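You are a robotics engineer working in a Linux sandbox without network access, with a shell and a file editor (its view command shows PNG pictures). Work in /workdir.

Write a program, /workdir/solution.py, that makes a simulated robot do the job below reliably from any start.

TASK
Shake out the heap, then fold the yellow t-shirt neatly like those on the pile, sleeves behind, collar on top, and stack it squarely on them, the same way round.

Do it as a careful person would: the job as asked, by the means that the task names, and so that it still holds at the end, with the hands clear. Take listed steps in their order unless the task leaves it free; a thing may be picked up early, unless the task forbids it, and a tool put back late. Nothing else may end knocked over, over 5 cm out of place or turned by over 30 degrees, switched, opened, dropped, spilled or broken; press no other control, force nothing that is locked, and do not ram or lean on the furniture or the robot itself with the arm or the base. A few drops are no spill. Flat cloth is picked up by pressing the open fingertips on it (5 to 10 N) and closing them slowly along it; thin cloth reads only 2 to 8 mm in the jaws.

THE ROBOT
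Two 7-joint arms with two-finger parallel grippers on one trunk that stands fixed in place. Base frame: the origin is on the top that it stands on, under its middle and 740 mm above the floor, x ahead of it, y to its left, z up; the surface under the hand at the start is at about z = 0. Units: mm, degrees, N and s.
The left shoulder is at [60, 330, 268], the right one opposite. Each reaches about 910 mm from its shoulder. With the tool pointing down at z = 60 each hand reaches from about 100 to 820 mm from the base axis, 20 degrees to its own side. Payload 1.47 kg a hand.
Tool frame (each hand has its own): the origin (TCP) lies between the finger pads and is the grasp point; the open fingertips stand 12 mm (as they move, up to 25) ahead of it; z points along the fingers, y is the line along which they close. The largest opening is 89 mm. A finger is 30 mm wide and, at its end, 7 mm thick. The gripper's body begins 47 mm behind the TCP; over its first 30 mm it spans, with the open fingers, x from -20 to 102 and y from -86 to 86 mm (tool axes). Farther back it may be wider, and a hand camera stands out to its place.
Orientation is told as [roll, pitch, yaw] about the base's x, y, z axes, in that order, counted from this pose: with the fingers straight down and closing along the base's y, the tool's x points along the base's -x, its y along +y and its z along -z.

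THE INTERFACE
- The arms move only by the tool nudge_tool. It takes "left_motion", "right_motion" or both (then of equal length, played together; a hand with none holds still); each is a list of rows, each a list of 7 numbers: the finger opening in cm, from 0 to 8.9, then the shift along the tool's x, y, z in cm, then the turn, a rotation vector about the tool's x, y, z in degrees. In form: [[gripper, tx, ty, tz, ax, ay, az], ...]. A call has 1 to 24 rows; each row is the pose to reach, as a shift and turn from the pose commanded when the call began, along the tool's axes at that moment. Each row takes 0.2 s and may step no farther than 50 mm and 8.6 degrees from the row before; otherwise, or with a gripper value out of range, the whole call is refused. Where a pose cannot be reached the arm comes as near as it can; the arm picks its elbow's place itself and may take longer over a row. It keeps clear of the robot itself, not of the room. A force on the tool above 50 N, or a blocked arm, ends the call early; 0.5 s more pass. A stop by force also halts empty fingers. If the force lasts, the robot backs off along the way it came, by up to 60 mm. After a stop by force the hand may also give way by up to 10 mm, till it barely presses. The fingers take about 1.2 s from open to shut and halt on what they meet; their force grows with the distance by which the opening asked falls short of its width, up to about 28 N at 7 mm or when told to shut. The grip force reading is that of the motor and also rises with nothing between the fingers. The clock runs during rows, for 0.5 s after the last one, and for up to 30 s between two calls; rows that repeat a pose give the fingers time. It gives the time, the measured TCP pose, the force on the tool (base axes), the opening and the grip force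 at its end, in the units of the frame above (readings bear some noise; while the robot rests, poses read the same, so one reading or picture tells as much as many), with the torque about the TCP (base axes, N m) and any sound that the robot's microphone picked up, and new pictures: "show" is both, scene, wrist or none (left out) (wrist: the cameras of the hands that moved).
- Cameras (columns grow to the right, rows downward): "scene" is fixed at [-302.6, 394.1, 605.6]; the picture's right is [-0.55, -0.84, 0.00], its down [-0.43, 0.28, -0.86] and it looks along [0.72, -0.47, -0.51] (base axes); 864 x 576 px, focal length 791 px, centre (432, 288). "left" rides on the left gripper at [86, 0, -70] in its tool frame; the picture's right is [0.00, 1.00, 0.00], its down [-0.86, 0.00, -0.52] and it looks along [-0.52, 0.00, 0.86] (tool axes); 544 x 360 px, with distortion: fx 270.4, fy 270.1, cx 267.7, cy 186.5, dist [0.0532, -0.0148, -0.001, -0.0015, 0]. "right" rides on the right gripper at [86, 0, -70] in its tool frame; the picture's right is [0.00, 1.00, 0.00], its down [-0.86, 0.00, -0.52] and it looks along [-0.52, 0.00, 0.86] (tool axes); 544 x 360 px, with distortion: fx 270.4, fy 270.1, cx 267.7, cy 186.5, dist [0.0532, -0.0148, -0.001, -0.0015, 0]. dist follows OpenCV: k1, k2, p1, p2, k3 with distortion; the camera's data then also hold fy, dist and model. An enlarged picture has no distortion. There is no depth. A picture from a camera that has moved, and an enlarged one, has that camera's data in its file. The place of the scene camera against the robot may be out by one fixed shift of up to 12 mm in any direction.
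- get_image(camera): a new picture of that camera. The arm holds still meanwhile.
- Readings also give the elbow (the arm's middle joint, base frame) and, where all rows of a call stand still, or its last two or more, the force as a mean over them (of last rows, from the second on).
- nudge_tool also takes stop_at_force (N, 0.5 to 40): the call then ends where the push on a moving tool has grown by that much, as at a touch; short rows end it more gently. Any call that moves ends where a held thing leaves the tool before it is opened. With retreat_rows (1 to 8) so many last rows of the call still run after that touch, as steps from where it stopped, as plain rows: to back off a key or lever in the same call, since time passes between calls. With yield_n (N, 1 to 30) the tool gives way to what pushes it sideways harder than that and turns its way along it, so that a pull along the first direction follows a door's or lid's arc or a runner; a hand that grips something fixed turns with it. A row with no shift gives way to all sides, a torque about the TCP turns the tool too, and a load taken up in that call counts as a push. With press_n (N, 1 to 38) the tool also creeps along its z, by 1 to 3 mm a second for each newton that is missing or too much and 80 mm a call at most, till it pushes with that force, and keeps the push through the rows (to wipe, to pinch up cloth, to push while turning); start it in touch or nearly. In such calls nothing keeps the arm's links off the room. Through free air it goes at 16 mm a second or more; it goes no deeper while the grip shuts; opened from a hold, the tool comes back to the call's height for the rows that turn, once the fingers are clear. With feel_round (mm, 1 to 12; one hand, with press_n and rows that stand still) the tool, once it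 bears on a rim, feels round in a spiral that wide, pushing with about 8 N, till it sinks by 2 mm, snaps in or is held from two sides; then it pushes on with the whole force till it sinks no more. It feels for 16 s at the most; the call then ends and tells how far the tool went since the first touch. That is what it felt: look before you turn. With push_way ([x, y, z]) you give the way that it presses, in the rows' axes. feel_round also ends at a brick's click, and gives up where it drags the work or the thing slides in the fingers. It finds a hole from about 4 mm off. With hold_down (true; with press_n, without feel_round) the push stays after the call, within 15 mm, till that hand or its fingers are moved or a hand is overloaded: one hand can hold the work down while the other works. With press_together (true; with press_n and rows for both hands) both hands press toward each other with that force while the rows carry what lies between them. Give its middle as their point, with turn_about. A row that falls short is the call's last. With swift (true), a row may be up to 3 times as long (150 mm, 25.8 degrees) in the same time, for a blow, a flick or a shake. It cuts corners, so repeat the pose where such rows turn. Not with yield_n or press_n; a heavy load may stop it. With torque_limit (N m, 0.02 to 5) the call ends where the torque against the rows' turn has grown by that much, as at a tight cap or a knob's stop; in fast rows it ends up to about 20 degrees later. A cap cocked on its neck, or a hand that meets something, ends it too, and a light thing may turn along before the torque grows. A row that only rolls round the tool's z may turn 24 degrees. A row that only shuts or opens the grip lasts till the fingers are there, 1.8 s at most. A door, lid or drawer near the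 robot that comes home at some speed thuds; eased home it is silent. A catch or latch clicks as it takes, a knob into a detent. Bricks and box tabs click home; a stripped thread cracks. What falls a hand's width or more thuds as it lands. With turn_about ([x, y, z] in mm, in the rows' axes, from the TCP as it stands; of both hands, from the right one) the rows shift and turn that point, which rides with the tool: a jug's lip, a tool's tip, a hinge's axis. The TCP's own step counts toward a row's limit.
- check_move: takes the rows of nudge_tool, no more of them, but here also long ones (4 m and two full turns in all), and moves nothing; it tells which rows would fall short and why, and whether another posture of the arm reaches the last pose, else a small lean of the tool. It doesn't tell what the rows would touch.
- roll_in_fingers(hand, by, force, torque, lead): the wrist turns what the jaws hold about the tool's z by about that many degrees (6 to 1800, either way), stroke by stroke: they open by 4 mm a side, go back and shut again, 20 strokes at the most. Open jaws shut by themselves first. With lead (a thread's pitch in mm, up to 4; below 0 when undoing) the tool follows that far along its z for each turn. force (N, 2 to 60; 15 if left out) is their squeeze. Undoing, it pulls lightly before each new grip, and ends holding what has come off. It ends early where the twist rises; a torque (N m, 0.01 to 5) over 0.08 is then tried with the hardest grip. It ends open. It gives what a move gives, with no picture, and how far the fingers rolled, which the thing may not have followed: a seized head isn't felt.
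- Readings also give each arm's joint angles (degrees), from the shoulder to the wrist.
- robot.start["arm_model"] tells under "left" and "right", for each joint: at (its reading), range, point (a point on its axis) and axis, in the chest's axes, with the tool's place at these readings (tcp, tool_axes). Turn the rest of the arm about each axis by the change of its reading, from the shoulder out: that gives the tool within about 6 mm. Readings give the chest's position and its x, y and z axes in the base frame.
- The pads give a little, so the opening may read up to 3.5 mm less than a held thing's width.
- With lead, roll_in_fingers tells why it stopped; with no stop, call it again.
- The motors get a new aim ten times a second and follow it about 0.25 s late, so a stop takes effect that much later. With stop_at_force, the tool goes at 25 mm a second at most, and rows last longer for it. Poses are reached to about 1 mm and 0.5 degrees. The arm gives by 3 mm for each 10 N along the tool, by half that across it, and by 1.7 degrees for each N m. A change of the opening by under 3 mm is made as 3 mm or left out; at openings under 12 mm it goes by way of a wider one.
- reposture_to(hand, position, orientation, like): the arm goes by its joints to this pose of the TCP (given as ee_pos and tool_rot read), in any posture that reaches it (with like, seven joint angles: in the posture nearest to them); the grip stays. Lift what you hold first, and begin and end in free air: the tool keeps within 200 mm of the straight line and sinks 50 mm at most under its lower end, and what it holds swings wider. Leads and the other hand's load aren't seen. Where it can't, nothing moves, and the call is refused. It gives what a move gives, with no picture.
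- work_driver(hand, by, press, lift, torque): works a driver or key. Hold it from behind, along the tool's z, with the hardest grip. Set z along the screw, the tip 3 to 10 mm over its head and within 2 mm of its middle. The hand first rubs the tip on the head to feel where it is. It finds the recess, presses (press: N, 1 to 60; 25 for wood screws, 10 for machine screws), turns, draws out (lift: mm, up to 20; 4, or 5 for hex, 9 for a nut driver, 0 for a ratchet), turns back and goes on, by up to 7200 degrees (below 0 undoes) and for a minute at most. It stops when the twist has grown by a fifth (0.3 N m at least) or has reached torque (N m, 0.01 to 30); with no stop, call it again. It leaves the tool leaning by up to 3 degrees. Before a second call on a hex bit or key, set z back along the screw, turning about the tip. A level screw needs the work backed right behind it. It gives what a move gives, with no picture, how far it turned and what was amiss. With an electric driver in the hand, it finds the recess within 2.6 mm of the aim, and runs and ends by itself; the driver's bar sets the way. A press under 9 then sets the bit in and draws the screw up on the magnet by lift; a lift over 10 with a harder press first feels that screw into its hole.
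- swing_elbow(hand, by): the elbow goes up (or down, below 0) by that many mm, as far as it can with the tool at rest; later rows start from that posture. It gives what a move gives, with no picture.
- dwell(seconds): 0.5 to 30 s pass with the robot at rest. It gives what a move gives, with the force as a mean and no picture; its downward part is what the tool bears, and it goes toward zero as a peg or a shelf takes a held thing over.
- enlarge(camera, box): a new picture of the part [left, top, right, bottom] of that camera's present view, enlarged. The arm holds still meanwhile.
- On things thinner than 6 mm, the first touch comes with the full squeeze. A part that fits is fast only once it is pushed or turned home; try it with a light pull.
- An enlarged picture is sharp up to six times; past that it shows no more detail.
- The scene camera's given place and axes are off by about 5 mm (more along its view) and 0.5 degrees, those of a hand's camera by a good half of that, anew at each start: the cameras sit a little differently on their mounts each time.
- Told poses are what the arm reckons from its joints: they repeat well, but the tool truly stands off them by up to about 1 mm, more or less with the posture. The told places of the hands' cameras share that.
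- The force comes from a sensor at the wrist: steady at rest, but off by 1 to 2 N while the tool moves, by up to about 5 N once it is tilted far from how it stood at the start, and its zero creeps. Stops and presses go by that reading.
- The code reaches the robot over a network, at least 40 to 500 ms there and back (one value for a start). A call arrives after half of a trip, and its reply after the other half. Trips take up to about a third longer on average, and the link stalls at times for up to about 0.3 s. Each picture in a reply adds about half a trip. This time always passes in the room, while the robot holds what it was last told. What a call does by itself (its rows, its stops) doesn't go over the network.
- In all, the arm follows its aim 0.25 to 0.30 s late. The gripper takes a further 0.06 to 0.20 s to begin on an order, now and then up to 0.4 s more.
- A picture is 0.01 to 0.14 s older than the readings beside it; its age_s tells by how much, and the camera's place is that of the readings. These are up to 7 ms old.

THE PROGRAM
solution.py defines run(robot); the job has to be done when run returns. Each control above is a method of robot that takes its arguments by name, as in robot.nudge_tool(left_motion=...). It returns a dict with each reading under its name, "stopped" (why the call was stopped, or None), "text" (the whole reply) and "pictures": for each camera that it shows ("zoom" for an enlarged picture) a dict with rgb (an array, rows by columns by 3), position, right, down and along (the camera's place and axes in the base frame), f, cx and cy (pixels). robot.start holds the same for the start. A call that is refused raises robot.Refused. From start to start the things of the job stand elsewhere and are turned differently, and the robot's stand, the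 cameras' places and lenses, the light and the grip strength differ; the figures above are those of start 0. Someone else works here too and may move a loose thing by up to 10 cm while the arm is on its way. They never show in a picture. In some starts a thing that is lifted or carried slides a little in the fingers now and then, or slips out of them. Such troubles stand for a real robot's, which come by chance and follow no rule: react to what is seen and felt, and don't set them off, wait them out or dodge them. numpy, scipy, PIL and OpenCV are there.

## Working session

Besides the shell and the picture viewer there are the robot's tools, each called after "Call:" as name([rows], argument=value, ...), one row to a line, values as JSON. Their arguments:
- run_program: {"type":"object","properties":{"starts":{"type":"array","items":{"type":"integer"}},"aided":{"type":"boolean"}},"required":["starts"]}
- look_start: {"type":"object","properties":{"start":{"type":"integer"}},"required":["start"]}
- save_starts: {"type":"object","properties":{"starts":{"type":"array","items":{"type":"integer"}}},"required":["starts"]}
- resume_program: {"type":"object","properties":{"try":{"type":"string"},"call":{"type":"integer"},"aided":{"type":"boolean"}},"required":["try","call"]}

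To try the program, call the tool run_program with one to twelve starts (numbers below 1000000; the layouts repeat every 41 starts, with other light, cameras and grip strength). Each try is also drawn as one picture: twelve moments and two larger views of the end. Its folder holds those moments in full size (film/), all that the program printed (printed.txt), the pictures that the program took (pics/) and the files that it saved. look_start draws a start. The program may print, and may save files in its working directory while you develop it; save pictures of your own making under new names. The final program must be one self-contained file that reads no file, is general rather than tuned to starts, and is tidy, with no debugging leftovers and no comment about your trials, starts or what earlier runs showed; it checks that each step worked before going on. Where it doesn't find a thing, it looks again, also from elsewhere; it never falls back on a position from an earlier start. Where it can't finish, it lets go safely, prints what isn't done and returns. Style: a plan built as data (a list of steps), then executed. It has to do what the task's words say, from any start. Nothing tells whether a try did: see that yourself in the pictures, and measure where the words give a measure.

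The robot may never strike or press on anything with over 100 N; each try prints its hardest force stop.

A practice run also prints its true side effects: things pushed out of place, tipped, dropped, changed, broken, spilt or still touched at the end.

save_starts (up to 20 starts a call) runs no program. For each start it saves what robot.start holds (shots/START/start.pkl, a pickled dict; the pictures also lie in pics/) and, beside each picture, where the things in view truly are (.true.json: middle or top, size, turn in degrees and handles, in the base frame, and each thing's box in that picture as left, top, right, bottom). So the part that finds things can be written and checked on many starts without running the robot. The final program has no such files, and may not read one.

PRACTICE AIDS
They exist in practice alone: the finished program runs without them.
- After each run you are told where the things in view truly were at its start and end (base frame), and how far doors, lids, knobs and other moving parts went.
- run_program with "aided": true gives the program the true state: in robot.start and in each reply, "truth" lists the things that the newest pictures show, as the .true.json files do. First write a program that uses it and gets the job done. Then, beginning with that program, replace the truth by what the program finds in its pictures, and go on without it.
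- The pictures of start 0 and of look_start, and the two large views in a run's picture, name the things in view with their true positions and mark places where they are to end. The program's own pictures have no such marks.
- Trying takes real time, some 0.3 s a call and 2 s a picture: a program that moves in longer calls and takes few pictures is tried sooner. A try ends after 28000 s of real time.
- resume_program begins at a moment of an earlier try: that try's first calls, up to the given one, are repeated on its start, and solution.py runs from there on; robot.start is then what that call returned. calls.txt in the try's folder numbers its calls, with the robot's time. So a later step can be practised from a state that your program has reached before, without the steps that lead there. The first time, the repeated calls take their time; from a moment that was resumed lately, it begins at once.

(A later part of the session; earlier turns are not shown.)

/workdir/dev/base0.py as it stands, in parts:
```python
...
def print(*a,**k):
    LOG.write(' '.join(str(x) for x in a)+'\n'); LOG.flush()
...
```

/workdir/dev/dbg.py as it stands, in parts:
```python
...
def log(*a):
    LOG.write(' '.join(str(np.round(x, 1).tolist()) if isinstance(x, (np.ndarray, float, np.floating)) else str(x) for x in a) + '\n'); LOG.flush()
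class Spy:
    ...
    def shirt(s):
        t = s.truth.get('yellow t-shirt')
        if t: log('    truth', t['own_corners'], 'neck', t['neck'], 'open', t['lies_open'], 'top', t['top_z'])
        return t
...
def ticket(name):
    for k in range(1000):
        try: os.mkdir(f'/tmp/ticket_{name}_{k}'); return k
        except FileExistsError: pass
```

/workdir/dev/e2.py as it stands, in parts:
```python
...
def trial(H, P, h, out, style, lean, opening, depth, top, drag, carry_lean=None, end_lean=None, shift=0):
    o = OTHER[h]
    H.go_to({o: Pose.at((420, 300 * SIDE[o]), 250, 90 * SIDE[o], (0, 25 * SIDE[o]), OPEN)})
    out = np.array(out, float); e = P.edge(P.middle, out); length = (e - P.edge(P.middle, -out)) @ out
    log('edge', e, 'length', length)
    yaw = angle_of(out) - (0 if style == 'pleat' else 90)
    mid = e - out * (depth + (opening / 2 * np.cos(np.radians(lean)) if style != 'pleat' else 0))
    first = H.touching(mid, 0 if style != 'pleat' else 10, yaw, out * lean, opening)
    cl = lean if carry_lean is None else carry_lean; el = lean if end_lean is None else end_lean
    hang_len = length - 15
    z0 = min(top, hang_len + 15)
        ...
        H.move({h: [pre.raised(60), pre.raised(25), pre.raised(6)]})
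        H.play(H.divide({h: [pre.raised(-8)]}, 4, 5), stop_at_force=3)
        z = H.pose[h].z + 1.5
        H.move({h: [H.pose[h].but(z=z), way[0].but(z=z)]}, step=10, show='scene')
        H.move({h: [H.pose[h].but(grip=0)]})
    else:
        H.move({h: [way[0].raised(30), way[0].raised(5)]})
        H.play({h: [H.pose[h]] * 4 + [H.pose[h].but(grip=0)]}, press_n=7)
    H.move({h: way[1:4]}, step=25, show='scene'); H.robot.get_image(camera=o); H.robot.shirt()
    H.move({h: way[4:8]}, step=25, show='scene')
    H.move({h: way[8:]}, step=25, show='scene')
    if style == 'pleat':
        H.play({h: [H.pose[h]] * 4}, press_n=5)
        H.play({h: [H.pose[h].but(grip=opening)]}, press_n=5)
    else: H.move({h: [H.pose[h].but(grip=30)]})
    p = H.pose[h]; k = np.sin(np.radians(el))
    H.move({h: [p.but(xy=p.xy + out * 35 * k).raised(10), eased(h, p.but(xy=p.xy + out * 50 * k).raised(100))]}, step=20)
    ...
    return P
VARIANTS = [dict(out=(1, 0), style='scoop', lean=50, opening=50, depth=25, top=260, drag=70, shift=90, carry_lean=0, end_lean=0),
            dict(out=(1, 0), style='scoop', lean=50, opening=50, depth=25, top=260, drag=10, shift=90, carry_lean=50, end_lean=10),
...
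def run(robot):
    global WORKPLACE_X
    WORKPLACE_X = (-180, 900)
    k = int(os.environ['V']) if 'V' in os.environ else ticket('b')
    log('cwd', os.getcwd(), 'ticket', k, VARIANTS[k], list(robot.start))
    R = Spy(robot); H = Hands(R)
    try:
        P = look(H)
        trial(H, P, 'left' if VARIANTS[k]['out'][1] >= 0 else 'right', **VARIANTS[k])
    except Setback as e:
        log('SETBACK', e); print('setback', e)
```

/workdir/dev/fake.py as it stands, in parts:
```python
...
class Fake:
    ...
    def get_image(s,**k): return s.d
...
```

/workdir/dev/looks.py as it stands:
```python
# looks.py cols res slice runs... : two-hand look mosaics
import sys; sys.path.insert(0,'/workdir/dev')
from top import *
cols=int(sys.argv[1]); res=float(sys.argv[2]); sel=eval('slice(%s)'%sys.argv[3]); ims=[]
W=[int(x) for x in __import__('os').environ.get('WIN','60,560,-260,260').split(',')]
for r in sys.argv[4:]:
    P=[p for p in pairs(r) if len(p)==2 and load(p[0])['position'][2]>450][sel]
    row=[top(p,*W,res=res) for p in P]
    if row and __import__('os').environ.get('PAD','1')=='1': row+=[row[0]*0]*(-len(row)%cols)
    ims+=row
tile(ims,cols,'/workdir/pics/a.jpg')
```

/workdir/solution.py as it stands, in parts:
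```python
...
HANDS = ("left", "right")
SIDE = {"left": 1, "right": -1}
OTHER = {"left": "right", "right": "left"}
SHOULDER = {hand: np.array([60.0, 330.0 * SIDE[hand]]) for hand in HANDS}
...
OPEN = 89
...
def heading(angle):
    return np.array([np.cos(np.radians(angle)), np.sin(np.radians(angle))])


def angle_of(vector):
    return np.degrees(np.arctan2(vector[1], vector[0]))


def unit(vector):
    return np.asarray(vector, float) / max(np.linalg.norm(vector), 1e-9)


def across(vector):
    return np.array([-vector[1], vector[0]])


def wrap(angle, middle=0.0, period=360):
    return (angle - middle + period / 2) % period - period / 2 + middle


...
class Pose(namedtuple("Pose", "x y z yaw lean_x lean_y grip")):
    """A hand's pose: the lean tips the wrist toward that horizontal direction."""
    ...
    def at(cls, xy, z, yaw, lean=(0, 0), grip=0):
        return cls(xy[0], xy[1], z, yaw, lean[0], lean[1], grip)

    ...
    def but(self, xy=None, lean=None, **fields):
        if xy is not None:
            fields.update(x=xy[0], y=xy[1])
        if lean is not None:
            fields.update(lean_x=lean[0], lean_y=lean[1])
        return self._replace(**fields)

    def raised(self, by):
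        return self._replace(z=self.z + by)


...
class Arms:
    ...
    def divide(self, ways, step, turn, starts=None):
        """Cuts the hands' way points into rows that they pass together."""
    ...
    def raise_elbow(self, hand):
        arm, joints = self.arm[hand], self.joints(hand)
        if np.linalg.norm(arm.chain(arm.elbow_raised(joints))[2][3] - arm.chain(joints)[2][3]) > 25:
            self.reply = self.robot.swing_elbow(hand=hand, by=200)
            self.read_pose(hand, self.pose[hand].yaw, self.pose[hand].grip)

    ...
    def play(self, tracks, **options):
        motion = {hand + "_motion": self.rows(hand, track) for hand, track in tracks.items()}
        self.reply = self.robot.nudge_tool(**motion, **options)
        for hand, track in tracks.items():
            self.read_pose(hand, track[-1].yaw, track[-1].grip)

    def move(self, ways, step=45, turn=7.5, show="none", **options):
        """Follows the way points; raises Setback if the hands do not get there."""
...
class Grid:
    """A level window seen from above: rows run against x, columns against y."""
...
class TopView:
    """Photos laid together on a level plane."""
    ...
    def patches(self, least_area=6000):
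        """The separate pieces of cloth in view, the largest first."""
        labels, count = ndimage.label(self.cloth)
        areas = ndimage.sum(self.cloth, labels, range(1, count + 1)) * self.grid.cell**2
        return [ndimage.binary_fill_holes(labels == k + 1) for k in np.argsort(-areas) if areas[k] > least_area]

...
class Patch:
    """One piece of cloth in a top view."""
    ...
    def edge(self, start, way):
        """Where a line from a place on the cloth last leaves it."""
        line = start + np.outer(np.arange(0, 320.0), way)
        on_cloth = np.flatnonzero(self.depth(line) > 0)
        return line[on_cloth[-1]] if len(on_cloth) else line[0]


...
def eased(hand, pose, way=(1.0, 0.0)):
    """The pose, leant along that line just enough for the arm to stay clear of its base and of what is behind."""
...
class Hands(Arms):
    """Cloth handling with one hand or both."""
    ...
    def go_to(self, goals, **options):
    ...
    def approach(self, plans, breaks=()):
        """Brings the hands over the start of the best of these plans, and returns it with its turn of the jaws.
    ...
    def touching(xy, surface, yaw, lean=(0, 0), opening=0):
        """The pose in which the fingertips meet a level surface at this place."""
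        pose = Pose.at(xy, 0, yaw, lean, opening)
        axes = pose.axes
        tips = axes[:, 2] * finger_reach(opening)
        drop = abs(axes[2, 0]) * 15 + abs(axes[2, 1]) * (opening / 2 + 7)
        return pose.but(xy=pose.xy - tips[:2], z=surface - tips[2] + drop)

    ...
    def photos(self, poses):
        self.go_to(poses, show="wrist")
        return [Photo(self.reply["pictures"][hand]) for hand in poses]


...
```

View /workdir/pics/a.jpg

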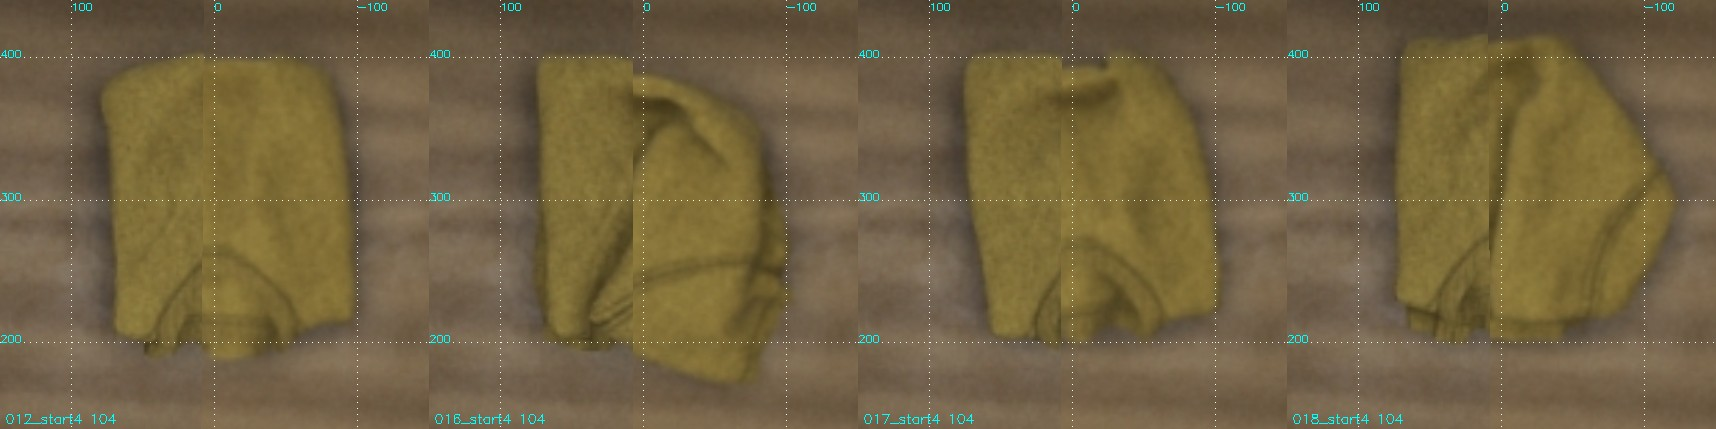

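```bash
cd /workdir; python - <<'E'
s=open('dev/e2.py').read()
a=s.index('VARIANTS = ['); b=s.index('def run')
s=s[:a]+'''LOW = dict(out=(1, 0), style='scoop', lean=50, opening=50, depth=25, top=90, drag=0, shift=100)
VARIANTS = [[dict(out=(1, 0), style='scoop', lean=50, opening=50, depth=25, top=230, drag=40, shift=60, carry_lean=78, end_lean=50)],
            [dict(out=(1, 0), style='scoop', lean=50, opening=56, depth=45, top=230, drag=40, shift=60, carry_lean=78, end_lean=50)],
            [LOW, dict(out=(0, 1), style='scoop', lean=50, opening=56, depth=30, top=220, drag=40, shift=-60, carry_lean=78, end_lean=50)],
            ]
'''+s[b:].replace("ticket('b')","ticket('c')").replace("        trial(H, P, 'left' if VARIANTS[k]['out'][1] >= 0 else 'right', **VARIANTS[k])","        for v in VARIANTS[k]: P = trial(H, P, 'right' if v['out'][1] > 0 else 'left', **v)").replace(", list(robot.start))",")")
s=s.replace("Pose.at((420, 300 * SIDE[o]), 250, 90 * SIDE[o], (0, 25 * SIDE[o]), OPEN)","Pose.at((330, 520 * SIDE[o]), 250, 90 * SIDE[o], (0, 0), OPEN)").replace("H.robot.get_image(camera=o); ","H.robot.get_image(camera=h); ")
open('dev/e2.py','w').write(s)
E
cat src/[a-d]_*.py dev/dbg.py dev/e2.py > solution.py; for v in 0 1 2; do V=$v python dev/fake.py 4 011_start4:6 015_start4:2; grep -v '^#.*nudge\|truth\|cwd' /tmp/f_start4/log.txt | cut -c1-400; done
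```

```text
setback no free way for the arms
LOOK
    rooms [-4, -2, -5, -4] 0.0s
    why [(0, 'right', 'rear', -2, [14, 13], [330, -520, 250, -90, 0, 0, 89], [41, -60, -53, 136, -44, 90, -83])]
    rooms [-4, -2, -5, -4] 0.0s
    why [(0, 'right', 'rear', -2, [14, 13], [330, -520, 250, -90, 0, 0, 89], [41, -60, -53, 136, -44, 90, -83])]
SETBACK no free way for the arms
setback no free way for the arms
LOOK
    rooms [-4, -2, -5, -4] 0.0s
    why [(0, 'right', 'rear', -2, [14, 13], [330, -520, 250, -90, 0, 0, 89], [41, -60, -53, 136, -44, 90, -83])]
    rooms [-4, -2, -5, -4] 0.0s
    why [(0, 'right', 'rear', -2, [14, 13], [330, -520, 250, -90, 0, 0, 89], [41, -60, -53, 136, -44, 90, -83])]
SETBACK no free way for the arms
setback no free way for the arms
LOOK
    rooms [-4, -2, -5, -4] 0.0s
    why [(0, 'right', 'rear', -2, [14, 13], [330, -520, 250, -90, 0, 0, 89], [41, -60, -53, 136, -44, 90, -83])]
    rooms [-4, -2, -5, -4] 0.0s
    why [(0, 'right', 'rear', -2, [14, 13], [330, -520, 250, -90, 0, 0, 89], [41, -60, -53, 136, -44, 90, -83])]
SETBACK no free way for the arms
```

```bash
cd /workdir; sed -i 's/Pose.at((330, 520 \* SIDE\[o\]), 250, 90 \* SIDE\[o\], (0, 0), OPEN)/Pose.at((440, 420 * SIDE[o]), 400, 30 * SIDE[o], (0, 0), OPEN)/' dev/e2.py; cat src/[a-d]_*.py dev/dbg.py dev/e2.py > solution.py; for v in 0 1 2; do V=$v python dev/fake.py 4 011_start4:6 015_start4:1; grep -v '^#.*nudge\|truth\|cwd' /tmp/f_start4/log.txt | cut -c1-400; done
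```

```text
LOOK
edge [295.1, -5.4] length 197.0
#12 [0s t=14.4] get_i {'camera': 'left'} 
LOOK
edge [295.1, -5.4] length 197.0
#12 [0s t=15.2] get_i {'camera': 'left'} 
LOOK
edge [295.1, -5.4] length 197.0
#12 [0s t=13.2] get_i {'camera': 'left'} Traceback (most recent call last):
  File "/workdir/dev/fake.py", line 52, in <module>
    G={'__name__':'sol'}; exec(compile(open('/workdir/solution.py').read(),'/workdir/solution.py','exec'),G); Fake.G=G; G['run'](Fake(st,looks))
                                                                                                                        ~~~~~~~~^^^^^^^^^^^^^^^^
  File "/workdir/solution.py", line 740, in run
    for v in VARIANTS[k]: P = trial(H, P, 'right' if v['out'][1] > 0 else 'left', **v)
                              ~~~~~^^^^^^^^^^^^^^^^^^^^^^^^^^^^^^^^^^^^^^^^^^^^^^^^^^^
  File "/workdir/solution.py", line 725, in trial
    P = look(H); H.robot.get_image(camera='scene')
  File "/workdir/solution.py", line 685, in look
    ph = H.photos({h: Pose.at((330, 110 * SIDE[h]), 440, 0, (26, 0), OPEN) for h in HANDS})
  File "/workdir/solution.py", line 609, in photos
    return [Photo(self.reply["pictures"][hand]) for hand in poses]
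                  ~~~~~~~~~~~~~~~~~~~~~~^^^^^^
KeyError: 'left'
Traceback (most recent call last):
  File "/workdir/dev/fake.py", line 52, in <module>
    G={'__name__':'sol'}; exec(compile(open('/workdir/solution.py').read(),'/workdir/solution.py','exec'),G); Fake.G=G; G['run'](Fake(st,looks))
                                                                                                                        ~~~~~~~~^^^^^^^^^^^^^^^^
  File "/workdir/solution.py", line 740, in run
    for v in VARIANTS[k]: P = trial(H, P, 'right' if v['out'][1] > 0 else 'left', **v)
                              ~~~~~^^^^^^^^^^^^^^^^^^^^^^^^^^^^^^^^^^^^^^^^^^^^^^^^^^^
  File "/workdir/solution.py", line 725, in trial
    P = look(H); H.robot.get_image(camera='scene')
  File "/workdir/solution.py", line 685, in look
    ph = H.photos({h: Pose.at((330, 110 * SIDE[h]), 440, 0, (26, 0), OPEN) for h in HANDS})
  File "/workdir/solution.py", line 609, in photos
    return [Photo(self.reply["pictures"][hand]) for hand in poses]
                  ~~~~~~~~~~~~~~~~~~~~~~^^^^^^
KeyError: 'left'
Traceback (most recent call last):
  File "/workdir/dev/fake.py", line 52, in <module>
    G={'__name__':'sol'}; exec(compile(open('/workdir/solution.py').read(),'/workdir/solution.py','exec'),G); Fake.G=G; G['run'](Fake(st,looks))
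                                                                                                                        ~~~~~~~~^^^^^^^^^^^^^^^^
  File "/workdir/solution.py", line 740, in run
    for v in VARIANTS[k]: P = trial(H, P, 'right' if v['out'][1] > 0 else 'left', **v)
                              ~~~~~^^^^^^^^^^^^^^^^^^^^^^^^^^^^^^^^^^^^^^^^^^^^^^^^^^^
  File "/workdir/solution.py", line 725, in trial
    P = look(H); H.robot.get_image(camera='scene')
  File "/workdir/solution.py", line 685, in look
    ph = H.photos({h: Pose.at((330, 110 * SIDE[h]), 440, 0, (26, 0), OPEN) for h in HANDS})
  File "/workdir/solution.py", line 609, in photos
    return [Photo(self.reply["pictures"][hand]) for hand in poses]
                  ~~~~~~~~~~~~~~~~~~~~~~^^^^^^
KeyError: 'left'
```

```bash
cd /workdir; for v in 2; do V=$v python dev/fake.py 4 011_start4:6 015_start4:2; grep -v '^#.*nudge\|truth\|cwd' /tmp/f_start4/log.txt | cut -c1-400; done
```

```text
LOOK
edge [295.1, -5.4] length 197.0
#12 [0s t=13.2] get_i {'camera': 'left'} 
LOOK
#19 [0s t=21.3] get_i {'camera': 'scene'} 
edge [308.6, 81.8] length 174.0
#29 [1s t=35.8] get_i {'camera': 'right'} 
LOOK
#36 [1s t=47.7] get_i {'camera': 'scene'} 
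```

Call:
resume_program(try="011_start4", call=63, aided=true)

```text
start 4: the program ran to its end; ended at 182 s after 19 calls; force stops 0; side effects: none; picture: runs/019_start4/film.png
truly, at the start (base frame, mm): yellow t-shirt middle [223.0, 8.0, 32.0], its own corners (two of the hem, then the upper outer ends) [[227.0, -71.0, 1.0], [218.0, 1.0, 1.0], [321.0, 57.0, 1.0], [146.0, -47.0, 1.0]], the middle of its top edge [245.0, 92.0, 5.0], 20% lying open
truly, at the end (base frame, mm): yellow t-shirt middle [277.0, -7.0, 19.0], its own corners (two of the hem, then the upper outer ends) [[175.0, -47.0, 10.0], [166.0, 41.0, 14.0], [274.0, 35.0, 18.0], [276.0, -67.0, 14.0]], the middle of its top edge [181.0, -26.0, 39.0], 24% lying open
```

Call:
resume_program(try="011_start4", call=63, aided=true)

```text
start 4: the program ran to its end; ended at 182 s after 19 calls; force stops 0; side effects: none; picture: runs/020_start4/film.png
truly, at the start (base frame, mm): yellow t-shirt middle [223.0, 8.0, 32.0], its own corners (two of the hem, then the upper outer ends) [[227.0, -71.0, 1.0], [218.0, 1.0, 1.0], [321.0, 57.0, 1.0], [146.0, -47.0, 1.0]], the middle of its top edge [245.0, 92.0, 5.0], 20% lying open
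truly, at the end (base frame, mm): yellow t-shirt middle [265.0, -8.0, 18.0], its own corners (two of the hem, then the upper outer ends) [[155.0, -45.0, 4.0], [164.0, 3.0, 21.0], [280.0, 38.0, 17.0], [254.0, -64.0, 9.0]], the middle of its top edge [183.0, -11.0, 34.0], 23% lying open
```

Call:
resume_program(try="011_start4", call=63, aided=true)

```text
start 4: the program ran to its end; ended at 214 s after 36 calls; force stops 0; side effects: none; picture: runs/021_start4/film.png
truly, at the start (base frame, mm): yellow t-shirt middle [223.0, 8.0, 32.0], its own corners (two of the hem, then the upper outer ends) [[227.0, -71.0, 1.0], [218.0, 1.0, 1.0], [321.0, 57.0, 1.0], [146.0, -47.0, 1.0]], the middle of its top edge [245.0, 92.0, 5.0], 20% lying open
truly, at the end (base frame, mm): yellow t-shirt middle [324.0, -63.0, 19.0], its own corners (two of the hem, then the upper outer ends) [[233.0, -135.0, 2.0], [235.0, -32.0, 2.0], [325.0, -1.0, 24.0], [337.0, -148.0, 8.0]], the middle of its top edge [224.0, -42.0, 7.0], 28% lying open
```

```bash
cd /workdir; WIN=120,440,-200,150 PAD=0 python dev/looks.py 4 0.75 1,3 runs/019_start4 runs/020_start4 runs/021_start4; grep -h 'truth \[\|SETB' runs/019*/log.txt runs/02[01]_start4/log.txt
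```

```text
    truth [[104.0, -29.0, 19.0], [104.0, 21.0, 21.0], [205.0, 33.0, 24.0], [201.0, -63.0, 19.0]] neck [95.0, -3.0, 18.0] open 0.3 top 40.0
    truth [[102.0, -30.0, 64.0], [104.0, 35.0, 66.0], [134.0, 26.0, 177.0], [159.0, -48.0, 151.0]] neck [67.0, -14.0, 105.0] open 0.1 top 249.0
    truth [[175.0, -47.0, 10.0], [166.0, 41.0, 14.0], [274.0, 35.0, 18.0], [276.0, -67.0, 14.0]] neck [181.0, -26.0, 39.0] open 0.2 top 45.0
    truth [[104.0, -29.0, 19.0], [104.0, 21.0, 21.0], [205.0, 33.0, 24.0], [201.0, -63.0, 19.0]] neck [95.0, -3.0, 18.0] open 0.3 top 40.0
    truth [[97.0, -33.0, 66.0], [108.0, 17.0, 62.0], [133.0, 30.0, 183.0], [162.0, -53.0, 153.0]] neck [79.0, -3.0, 105.0] open 0.1 top 247.0
    truth [[155.0, -45.0, 4.0], [164.0, 3.0, 21.0], [280.0, 38.0, 17.0], [254.0, -64.0, 9.0]] neck [183.0, -11.0, 34.0] open 0.2 top 63.0
    truth [[104.0, -29.0, 19.0], [104.0, 21.0, 21.0], [205.0, 33.0, 24.0], [201.0, -63.0, 19.0]] neck [95.0, -3.0, 18.0] open 0.3 top 40.0
    truth [[148.0, -34.0, 18.0], [145.0, 23.0, 19.0], [236.0, 33.0, 51.0], [246.0, -54.0, 36.0]] neck [138.0, -6.0, 17.0] open 0.2 top 118.0
    truth [[216.0, -26.0, 19.0], [216.0, 25.0, 21.0], [323.0, 38.0, 21.0], [316.0, -62.0, 18.0]] neck [215.0, 1.0, 10.0] open 0.2 top 40.0
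    truth [[252.0, -72.0, 2.0], [233.0, -39.0, 169.0], [324.0, -38.0, 228.0], [338.0, -82.0, 18.0]] neck [231.0, -57.0, 182.0] open 0.1 top 240.0
    truth [[233.0, -135.0, 2.0], [235.0, -32.0, 2.0], [325.0, -1.0, 24.0], [337.0, -148.0, 8.0]] neck [224.0, -42.0, 7.0] open 0.3 top 59.0
```

View /workdir/pics/a.jpg

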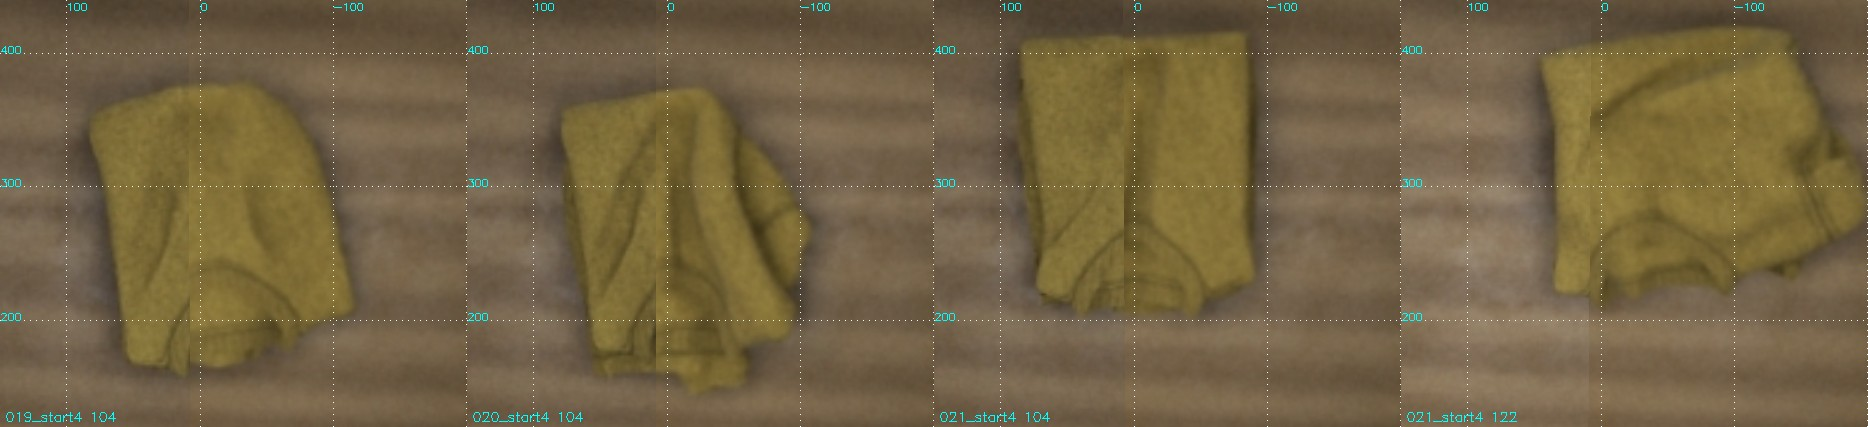

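```bash
cd /workdir
cat > dev/e3.py <<'E'

BENCH = Grid((20, 620), (-390, 390), 1.5)
def look(H):
    ph = H.photos({h: Pose.at((330, 110 * SIDE[h]), 440, 0, (26, 0), OPEN) for h in HANDS})
    v = TopView(ph, BENCH, 15); H.robot.shirt(); log('LOOK')
    return Patch(v, v.patches()[0])
def park(H, o): H.go_to({o: Pose.at((440, 420 * SIDE[o]), 400, 30 * SIDE[o], (0, 0), OPEN)})
def drag(H, P, h, out, path, lean=50, opening=50, depth=25):
    """path: (dx, dy, z, turn, lean) relative to the grip"""
    park(H, OTHER[h])
    out = unit(out); e = P.edge(P.middle, out); yaw = angle_of(out) - 90
    mid = e - out * (depth + opening / 2 * np.cos(np.radians(lean)))
    way = [H.touching(mid, 0, yaw, out * lean, opening)]
    for dx, dy, z, turn, ln in path: way.append(H.touching(mid + [dx, dy], z, yaw + turn, heading(angle_of(out) + turn) * ln))
    o2 = heading(angle_of(out) + turn); p = way[-1].but(grip=30)
    way += [p.but(xy=p.xy + o2 * 32 * np.sin(np.radians(ln))).raised(10), eased(h, p.but(xy=p.xy + o2 * 40 * np.sin(np.radians(ln))).raised(100))]
    way = H.approach([{h: way}])[h]
    pre = way[0].but(xy=way[0].xy + out * (depth + 12))
    H.move({h: [pre.raised(60), pre.raised(25), pre.raised(6)]})
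    H.play(H.divide({h: [pre.raised(-8)]}, 4, 5), stop_at_force=3)
    z = H.pose[h].z + 1.5
    H.move({h: [H.pose[h].but(z=z), way[0].but(z=z)]}, step=10)
    H.move({h: [H.pose[h].but(grip=0)]})
    H.move({h: way[1:-2]}, step=25, turn=6, show='scene')
    H.move({h: [H.pose[h].but(grip=30)]})
    H.move({h: way[-2:]}, step=20)
    return look(H)
def spin(H, P, h, shift, turn, force):
    park(H, OTHER[h])
    first = H.touching(P.middle, 20, -turn / 2 + 90, opening=OPEN)
    way = H.approach([{h: [first, first.but(xy=first.xy + shift), first.but(xy=first.xy + shift, yaw=first.yaw + turn)]}])[h]
    H.move({h: [way[0].raised(15)]})
    H.play({h: [H.pose[h]] * 10}, press_n=force)
    z = H.pose[h].z
    H.move({h: [way[1].but(z=z)]}, step=15, show='scene'); H.robot.shirt()
    H.move({h: [way[2].but(z=z)]}, turn=7, show='scene')
    H.move({h: [H.pose[h].raised(80)]})
    return look(H)
def t0(H, P): drag(H, P, 'left', (1, 0), [(0, 0, 14, 0, 50), (80, 0, 14, 0, 50), (80, -150, 14, 0, 50)])
def t1(H, P):
    r = 60
    drag(H, P, 'left', (1, 0), [(0, 0, 14, 0, 50), (100, 0, 14, 0, 50)] + [(100 - r + r * np.cos(np.radians(a)), -r * np.sin(np.radians(a)), 14, -a, 50) for a in (30, 60, 90)])
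def t2(H, P): spin(H, P, 'left', np.array([110, 0]), 180, 2.5)
VARIANTS = [t0, t1, t2]
def run(robot):
    global WORKPLACE_X
    WORKPLACE_X = (-180, 900)
    k = int(os.environ['V']) if 'V' in os.environ else ticket('d')
    log('ticket', k)
    R = Spy(robot); H = Hands(R)
    try: VARIANTS[k](H, look(H))
    except Setback as e:
        log('SETBACK', e); print('setback', e)
E
cat src/[a-d]_*.py dev/dbg.py dev/e3.py > solution.py; for v in 0 1 2; do V=$v python dev/fake.py 4 011_start4:6 015_start4:2; grep -v '^#.*nudge\|truth\|cwd' /tmp/f_start4/log.txt | cut -c1-400; done
```

```text
ticket 0
LOOK
LOOK
ticket 1
LOOK
LOOK
ticket 2
LOOK
    rooms [23] 0.0s
LOOK
```

Call:
resume_program(try="011_start4", call=63, aided=true)

```text
start 4: the program ran to its end; ended at 175 s after 15 calls; force stops 0; side effects: none; picture: runs/022_start4/film.png
truly, at the start (base frame, mm): yellow t-shirt middle [223.0, 8.0, 32.0], its own corners (two of the hem, then the upper outer ends) [[227.0, -71.0, 1.0], [218.0, 1.0, 1.0], [321.0, 57.0, 1.0], [146.0, -47.0, 1.0]], the middle of its top edge [245.0, 92.0, 5.0], 20% lying open
truly, at the end (base frame, mm): yellow t-shirt middle [278.0, -138.0, 16.0], its own corners (two of the hem, then the upper outer ends) [[179.0, -135.0, 19.0], [190.0, -85.0, 22.0], [293.0, -102.0, 24.0], [267.0, -192.0, 18.0]], the middle of its top edge [179.0, -109.0, 11.0], 24% lying open
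```

Call:
resume_program(try="011_start4", call=63, aided=true)

```text
start 4: the program ran to its end; ended at 179 s after 16 calls; force stops 0; side effects: none; picture: runs/023_start4/film.png
truly, at the start (base frame, mm): yellow t-shirt middle [223.0, 8.0, 32.0], its own corners (two of the hem, then the upper outer ends) [[227.0, -71.0, 1.0], [218.0, 1.0, 1.0], [321.0, 57.0, 1.0], [146.0, -47.0, 1.0]], the middle of its top edge [245.0, 92.0, 5.0], 20% lying open
truly, at the end (base frame, mm): yellow t-shirt middle [266.0, -18.0, 15.0], its own corners (two of the hem, then the upper outer ends) [[198.0, 56.0, 18.0], [246.0, 83.0, 20.0], [304.0, -4.0, 23.0], [217.0, -46.0, 18.0]], the middle of its top edge [220.0, 76.0, 17.0], 25% lying open
```

Call:
resume_program(try="011_start4", call=63, aided=true)

```text
start 4: the program ran to its end; ended at 177 s after 14 calls; force stops 0; side effects: none; picture: runs/024_start4/film.png
truly, at the start (base frame, mm): yellow t-shirt middle [223.0, 8.0, 32.0], its own corners (two of the hem, then the upper outer ends) [[227.0, -71.0, 1.0], [218.0, 1.0, 1.0], [321.0, 57.0, 1.0], [146.0, -47.0, 1.0]], the middle of its top edge [245.0, 92.0, 5.0], 20% lying open
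truly, at the end (base frame, mm): yellow t-shirt middle [323.0, -25.0, 15.0], its own corners (two of the hem, then the upper outer ends) [[410.0, -84.0, 20.0], [376.0, -119.0, 19.0], [308.0, -50.0, 17.0], [354.0, 15.0, 18.0]], the middle of its top edge [393.0, -92.0, 10.0], 26% lying open
```

```bash
cd /workdir; WIN=80,480,-260,150 PAD=0 python dev/looks.py 3 0.75 1,3 runs/022_start4 runs/023_start4 runs/024_start4; grep -h 'truth \[\|SETB' runs/02[234]_start4/log.txt; cut -c1-200 runs/024_start4/log.txt
```

```text
    truth [[104.0, -29.0, 19.0], [104.0, 21.0, 21.0], [205.0, 33.0, 24.0], [201.0, -63.0, 19.0]] neck [95.0, -3.0, 18.0] open 0.3 top 40.0
    truth [[179.0, -135.0, 19.0], [190.0, -85.0, 22.0], [293.0, -102.0, 24.0], [267.0, -192.0, 18.0]] neck [179.0, -109.0, 11.0] open 0.2 top 42.0
    truth [[104.0, -29.0, 19.0], [104.0, 21.0, 21.0], [205.0, 33.0, 24.0], [201.0, -63.0, 19.0]] neck [95.0, -3.0, 18.0] open 0.3 top 40.0
    truth [[198.0, 56.0, 18.0], [246.0, 83.0, 20.0], [304.0, -4.0, 23.0], [217.0, -46.0, 18.0]] neck [220.0, 76.0, 17.0] open 0.2 top 40.0
    truth [[104.0, -29.0, 19.0], [104.0, 21.0, 21.0], [205.0, 33.0, 24.0], [201.0, -63.0, 19.0]] neck [95.0, -3.0, 18.0] open 0.3 top 40.0
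    truth [[173.0, -17.0, 19.0], [178.0, 35.0, 22.0], [285.0, 31.0, 19.0], [268.0, -62.0, 18.0]] neck [178.0, 15.0, 22.0] open 0.2 top 39.0
    truth [[410.0, -84.0, 20.0], [376.0, -119.0, 19.0], [308.0, -50.0, 17.0], [354.0, 15.0, 18.0]] neck [393.0, -92.0, 10.0] open 0.3 top 51.0
ticket 2
#2 [7s t=151.1] nudge {'show': 'wrist', 'swift': True}  | l [329, 110, 439] [0, 26, 0] F[-0.8, 0.1, -0.4] w89.0 e97 j61,85,-145 | r [330, -110, 440] [0, 26, 0] F[0.5, 0.3, 0.0] w88.3 e97 j53,84,-145
    truth [[104.0, -29.0, 19.0], [104.0, 21.0, 21.0], [205.0, 33.0, 24.0], [201.0, -63.0, 19.0]] neck [95.0, -3.0, 18.0] open 0.3 top 40.0
LOOK
#4 [12s t=154.3] nudge {'swift': True}  | r [440, -420, 398] [0, 0, -30] F[0.3, -0.5, -0.3] w88.3 e26 j35,104,-152
    rooms [23] 0.0s
#6 [16s t=157.1] nudge {'swift': True}  | l [196, -7, 118] [0, 0, 0] F[-0.6, 0.0, -0.2] w89.0 e62 j71,148,-112
#7 [21s t=158.4] nudge   | l [198, -5, 46] [0, 0, 0] F[-0.8, 0.0, 0.5] w89.0 e82 j71,151,-113
#8 [41s t=161.2] nudge {'press_n': 2.5}  | l [197, -4, 37] [0, 0, 0] F[-0.6, 0.2, 0.2] w89.0 e85 j71,151,-113
#9 [60s t=163.7] nudge {'show': 'scene'}  | l [307, -5, 36] [0, 0, 0] F[-1.1, -0.2, 0.1] w89.0 e118 j60,140,-129
    truth [[173.0, -17.0, 19.0], [178.0, 35.0, 22.0], [285.0, 31.0, 19.0], [268.0, -62.0, 18.0]] neck [178.0, 15.0, 22.0] open 0.2 top 39.0
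#10 [86s t=167.3] nudge   | l [307, -5, 37] [0, 0, 90] F[-0.6, 0.0, 0.0] w89.0 e107 j73,140,-42
#11 [111s t=170.8] nudge {'show': 'scene'}  | l [307, -6, 37] [0, 0, 180] F[-0.5, 0.0, -0.2] w89.0 e94 j86,140,44
#12 [121s t=172.2] nudge   | l [306, -6, 117] [0, 0, -180] F[-0.6, -0.8, 0.0] w89.0 e91 j88,138,55
#14 [128s t=176.4] nudge {'show': 'wrist', 'swift': True}  | l [331, 108, 440] [0, 26, 0] F[-0.6, -0.2, -0.2] w89.0 e166 j127,84,-124 | r [332, -109, 440] [0, 26, 0] F[0.2, 0.5, -0.2] w88.3 e98 j50,84
    truth [[410.0, -84.0, 20.0], [376.0, -119.0, 19.0], [308.0, -50.0, 17.0], [354.0, 15.0, 18.0]] neck [393.0, -92.0, 10.0] open 0.3 top 51.0
LOOK
```

View /workdir/pics/a.jpg

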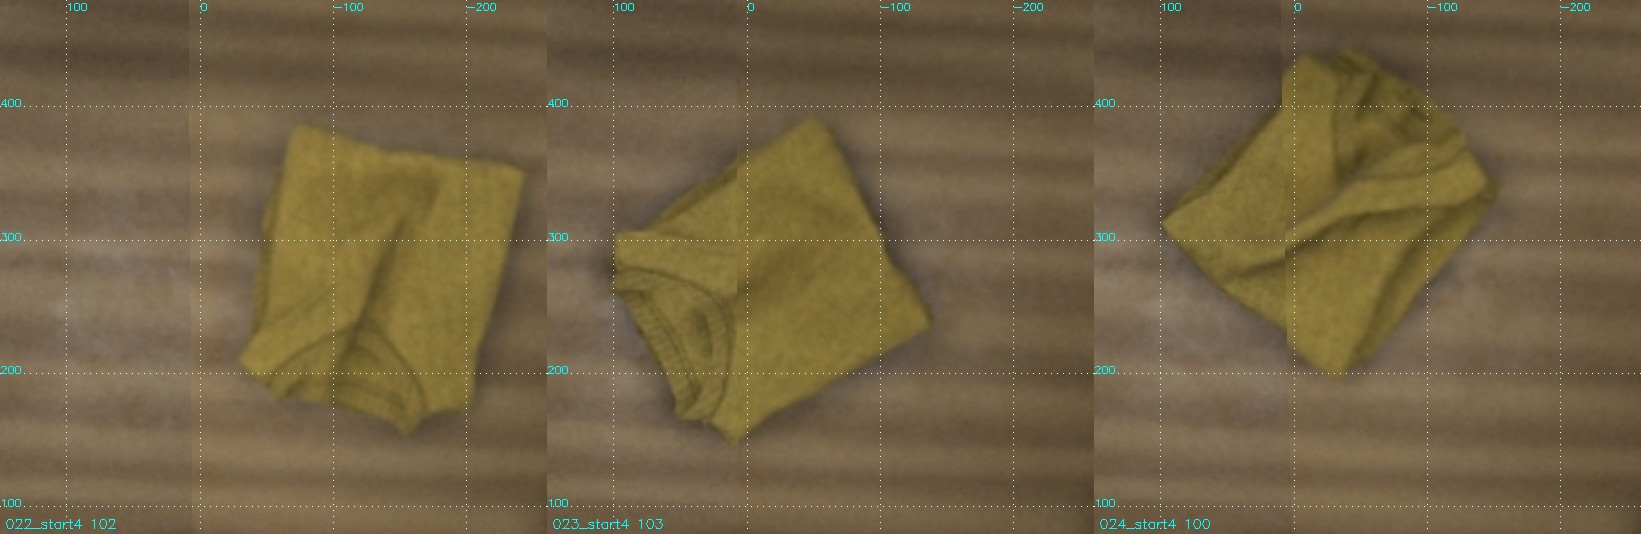

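```bash
cd /workdir
python - <<'E'
s=open('dev/e3.py').read()
a=s.index('def t0('); b=s.index('def run')
s=s[:a]+'''
def pile_look(H, h, c):
    xy = np.array([max(c[0] + 60, 250), c[1]]); a = angle_of(xy - SHOULDER[h]) + 35 * SIDE[h]
    H.raise_elbow(h)
    H.photos({h: Pose.at(xy, 380, a, heading(a) * 26, OPEN)}); H.robot.shirt(); H.robot.get_image(camera='scene')
def climb(H, P, h, c, collar, height, lean=50, opening=50, depth=25, grip_u=0, hi_lean=50, short=0):
    park(H, OTHER[h])
    c = np.array(c, float); out = np.array([0, SIDE[h]], float)
    e = P.edge(P.middle + [grip_u, 0], out); yaw = angle_of(out) - 90
    mid = e - out * (depth + opening / 2 * np.cos(np.radians(lean)))
    turn = wrap(collar - (180 if h == 'right' else 0))
    way = [H.touching(mid, 0, yaw, out * lean, opening)]
    def at(centre, z, t, ln):
        o = heading(angle_of(out) + t); off = mid - P.middle; off = off[0] * heading(t) + off[1] * across(heading(t))
        return H.touching(np.array(centre) + off, z, yaw + t, o * ln)
    o2 = heading(angle_of(out) + turn)
    goal = c - o2 * short
    way += [at(P.middle, 14, 0, lean), at((275, 170 * SIDE[h]), 20, 0, lean), at((255, 250 * SIDE[h]), height, 0, hi_lean), at((245, 370 * SIDE[h]), height, 0, hi_lean),
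            at(goal - o2 * 75 + [50, 0], (height + 60) / 2, turn, lean), at(goal, 58, turn, lean)]
    p = way[-1].but(grip=30)
    way += [p.but(xy=p.xy + o2 * 32 * np.sin(np.radians(lean))).raised(10), eased(h, p.but(xy=p.xy + o2 * 40 * np.sin(np.radians(lean))).raised(100))]
    way = H.approach([{h: way}], [3, 5, 6])[h]
    pre = way[0].but(xy=way[0].xy + out * (depth + 12))
    H.move({h: [pre.raised(60), pre.raised(25), pre.raised(6)]})
    H.play(H.divide({h: [pre.raised(-8)]}, 4, 5), stop_at_force=3)
    z = H.pose[h].z + 1.5
    H.move({h: [H.pose[h].but(z=z), way[0].but(z=z)]}, step=10)
    H.move({h: [H.pose[h].but(grip=0)]})
    H.move({h: way[1:3]}, step=25, turn=6); H.raise_elbow(h)
    H.move({h: way[3:4]}, step=25, turn=6, show='both')
    H.move({h: way[4:5]}, step=25, turn=6, show='both'); H.raise_elbow(h)
    H.move({h: way[5:6]}, step=25, turn=6, show='both'); H.raise_elbow(h)
    H.move({h: way[6:7]}, step=25, turn=6, show='both')
    H.move({h: [H.pose[h].but(grip=30)]})
    H.move({h: way[-2:]}, step=20)
    pile_look(H, h, c)
def t0(H, P): climb(H, drag(H, P, 'left', (1, 0), [(0, 0, 14, 0, 50), (125, 0, 14, 0, 50)]), 'right', (151, -535), 191, 100)
VARIANTS = [t0]
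'''+s[b:].replace("ticket('d')","ticket('e')")
open('dev/e3.py','w').write(s)
E
cat src/[a-d]_*.py dev/dbg.py dev/e3.py > solution.py; for v in 0; do V=$v python dev/fake.py 4 011_start4:6 015_start4:2; grep -v 'truth\|cwd' /tmp/f_start4/log.txt | cut -c1-300; done
```

```text
ticket 0
#2 [0s t=1.7] nudge {'show': 'wrist', 'swift': True}  | l [330, 110, 440] [0, 26, 0] F[0.0, 0.0, 0.0] w89.0 e96 j43,84,-146 | r [330, -110, 440] [0, 26, 0] F[0.0, 0.0, 0.0] w89.0 e105 j91,84,-142
LOOK
#4 [0s t=3.8] nudge {'swift': True}  | r [440, -420, 400] [0, 0, -30] F[0.0, 0.0, 0.0] w89.0 e46 j70,102,-133
#6 [0s t=6.1] nudge {'swift': True}  | l [271, -5, 124] [50, 0, 90] F[0.0, 0.0, 0.0] w50.0 e177 j48,110,-65
#7 [0s t=7.4] nudge   | l [308, -5, 45] [50, 0, 90] F[0.0, 0.0, 0.0] w50.0 e219 j46,103,-70
#8 [0s t=8.9] nudge {'stop_at_force': 3} STOP force | l [308, -5, 35] [50, 0, 90] F[0.0, 0.0, 0.0] w50.0 e222 j46,103,-70
#9 [0s t=10.6] nudge   | l [271, -5, 36] [50, 0, 90] F[0.0, 0.0, 0.0] w50.0 e204 j48,110,-70
#10 [0s t=11.5] nudge   | l [271, -5, 36] [50, 0, 90] F[0.0, 0.0, 0.0] w4 e204 j48,110,-70
#11 [0s t=13.4] nudge {'show': 'scene'}  | l [398, -5, 35] [50, 0, 90] F[0.0, 0.0, 0.0] w4 e268 j39,79,-70
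#12 [0s t=14.3] nudge   | l [398, -5, 35] [50, 0, 90] F[0.0, 0.0, 0.0] w30.0 e268 j39,79,-70
#13 [0s t=16.4] nudge   | l [428, -5, 135] [50, 0, 90] F[0.0, 0.0, 0.0] w30.0 e270 j36,67,-65
#15 [0s t=18.7] nudge {'show': 'wrist', 'swift': True}  | l [330, 110, 440] [0, 26, 0] F[0.0, 0.0, 0.0] w89.0 e95 j34,84,-146 | r [330, -110, 440] [0, 26, 0] F[0.0, 0.0, 0.0] w89.0 e108 j98,84,-141
LOOK
#17 [0s t=20.8] nudge {'swift': True}  | l [440, 420, 400] [0, 0, 30] F[0.0, 0.0, 0.0] w89.0 e27 j17,104,-157
    rooms [22] 0.0s
#19 [1s t=24.5] nudge {'swift': True}  | r [309, -68, 124] [-50, 0, 180] F[0.0, 0.0, 0.0] w50.0 e94 j86,165,-35
#20 [1s t=25.8] nudge   | r [309, -105, 45] [-50, 0, 180] F[0.0, 0.0, 0.0] w50.0 e160 j111,162,-67
#21 [1s t=27.3] nudge {'stop_at_force': 3} STOP force | r [309, -105, 35] [-50, 0, 180] F[0.0, 0.0, 0.0] w50.0 e175 j116,161,-71
#22 [1s t=29.0] nudge   | r [309, -68, 36] [-50, 0, 180] F[0.0, 0.0, 0.0] w50.0 e204 j127,156,-78
#23 [1s t=29.9] nudge   | r [309, -68, 36] [-50, 0, 180] F[0.0, 0.0, 0.0] w4 e204 j127,156,-78
#24 [1s t=32.2] nudge   | r [275, -234, 41] [-50, 0, 180] F[0.0, 0.0, 0.0] w4 e57 j59,171,-60
#25 [1s t=32.2] swing {'hand': 'right', 'by': 200}  | r [275, -234, 41] [-50, 0, 180] F[0.0, 0.0, 0.0] w4 e82 j34,169,-69
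#26 [1s t=33.9] nudge {'show': 'both'}  | r [255, -314, 121] [-50, 0, 180] F[0.0, 0.0, 0.0] w4 e-64 j4,167,-45
#27 [1s t=35.6] nudge {'show': 'both'}  | r [245, -434, 121] [-50, 0, 180] F[0.0, 0.0, 0.0] w4 e26 j8,149,-63
#28 [1s t=35.6] swing {'hand': 'right', 'by': 200}  | r [245, -434, 121] [-50, 0, 180] F[0.0, 0.0, 0.0] w4 e54 j-11,149,-67
#29 [1s t=37.3] nudge {'show': 'both'}  | r [199, -524, 101] [-50, 0, -169] F[0.0, 0.0, 0.0] w4 e155 j-17,133,-91
#30 [1s t=37.3] swing {'hand': 'right', 'by': 200}  | r [199, -524, 101] [-50, 0, -169] F[0.0, 0.0, 0.0] w4 e125 j-39,133,-86
#31 [1s t=38.8] nudge {'show': 'both'}  | r [163, -597, 79] [-50, 0, -169] F[0.0, 0.0, 0.0] w4 e155 j-46,121,-95
#32 [1s t=39.7] nudge   | r [163, -597, 79] [-50, 0, -169] F[0.0, 0.0, 0.0] w30.0 e155 j-46,121,-95
#33 [1s t=41.8] nudge   | r [169, -627, 179] [-50, 0, -169] F[0.0, 0.0, 0.0] w30.0 e136 j-46,110,-92
#34 [1s t=41.8] swing {'hand': 'right', 'by': 200}  | r [169, -627, 179] [-50, 0, -169] F[0.0, 0.0, 0.0] w30.0 e111 j-63,110,-88
#36 [1s t=44.1] nudge {'show': 'wrist', 'swift': True}  | r [250, -535, 380] [0, 26, -82] F[0.0, 0.0, 0.0] w89.0 e33 j-54,110,-152
#37 [1s t=44.1] get_i {'camera': 'scene'} 
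```

Call:
resume_program(try="011_start4", call=63, aided=true)

```text
start 4: the program ran to its end; ended at 210 s after 35 calls; force stops 0; side effects: none; picture: runs/025_start4/film.png
truly, at the start (base frame, mm): yellow t-shirt middle [223.0, 8.0, 32.0], its own corners (two of the hem, then the upper outer ends) [[227.0, -71.0, 1.0], [218.0, 1.0, 1.0], [321.0, 57.0, 1.0], [146.0, -47.0, 1.0]], the middle of its top edge [245.0, 92.0, 5.0], 20% lying open
truly, at the end (base frame, mm): yellow t-shirt middle [166.0, -518.0, 59.0], its own corners (two of the hem, then the upper outer ends) [[121.0, -527.0, 43.0], [72.0, -475.0, 47.0], [169.0, -471.0, 63.0], [165.0, -583.0, 72.0]], the middle of its top edge [88.0, -519.0, 43.0], 22% lying open; folded yellow t-shirt middle [145.0, -552.0, 31.0], turned 99.0 degrees
```

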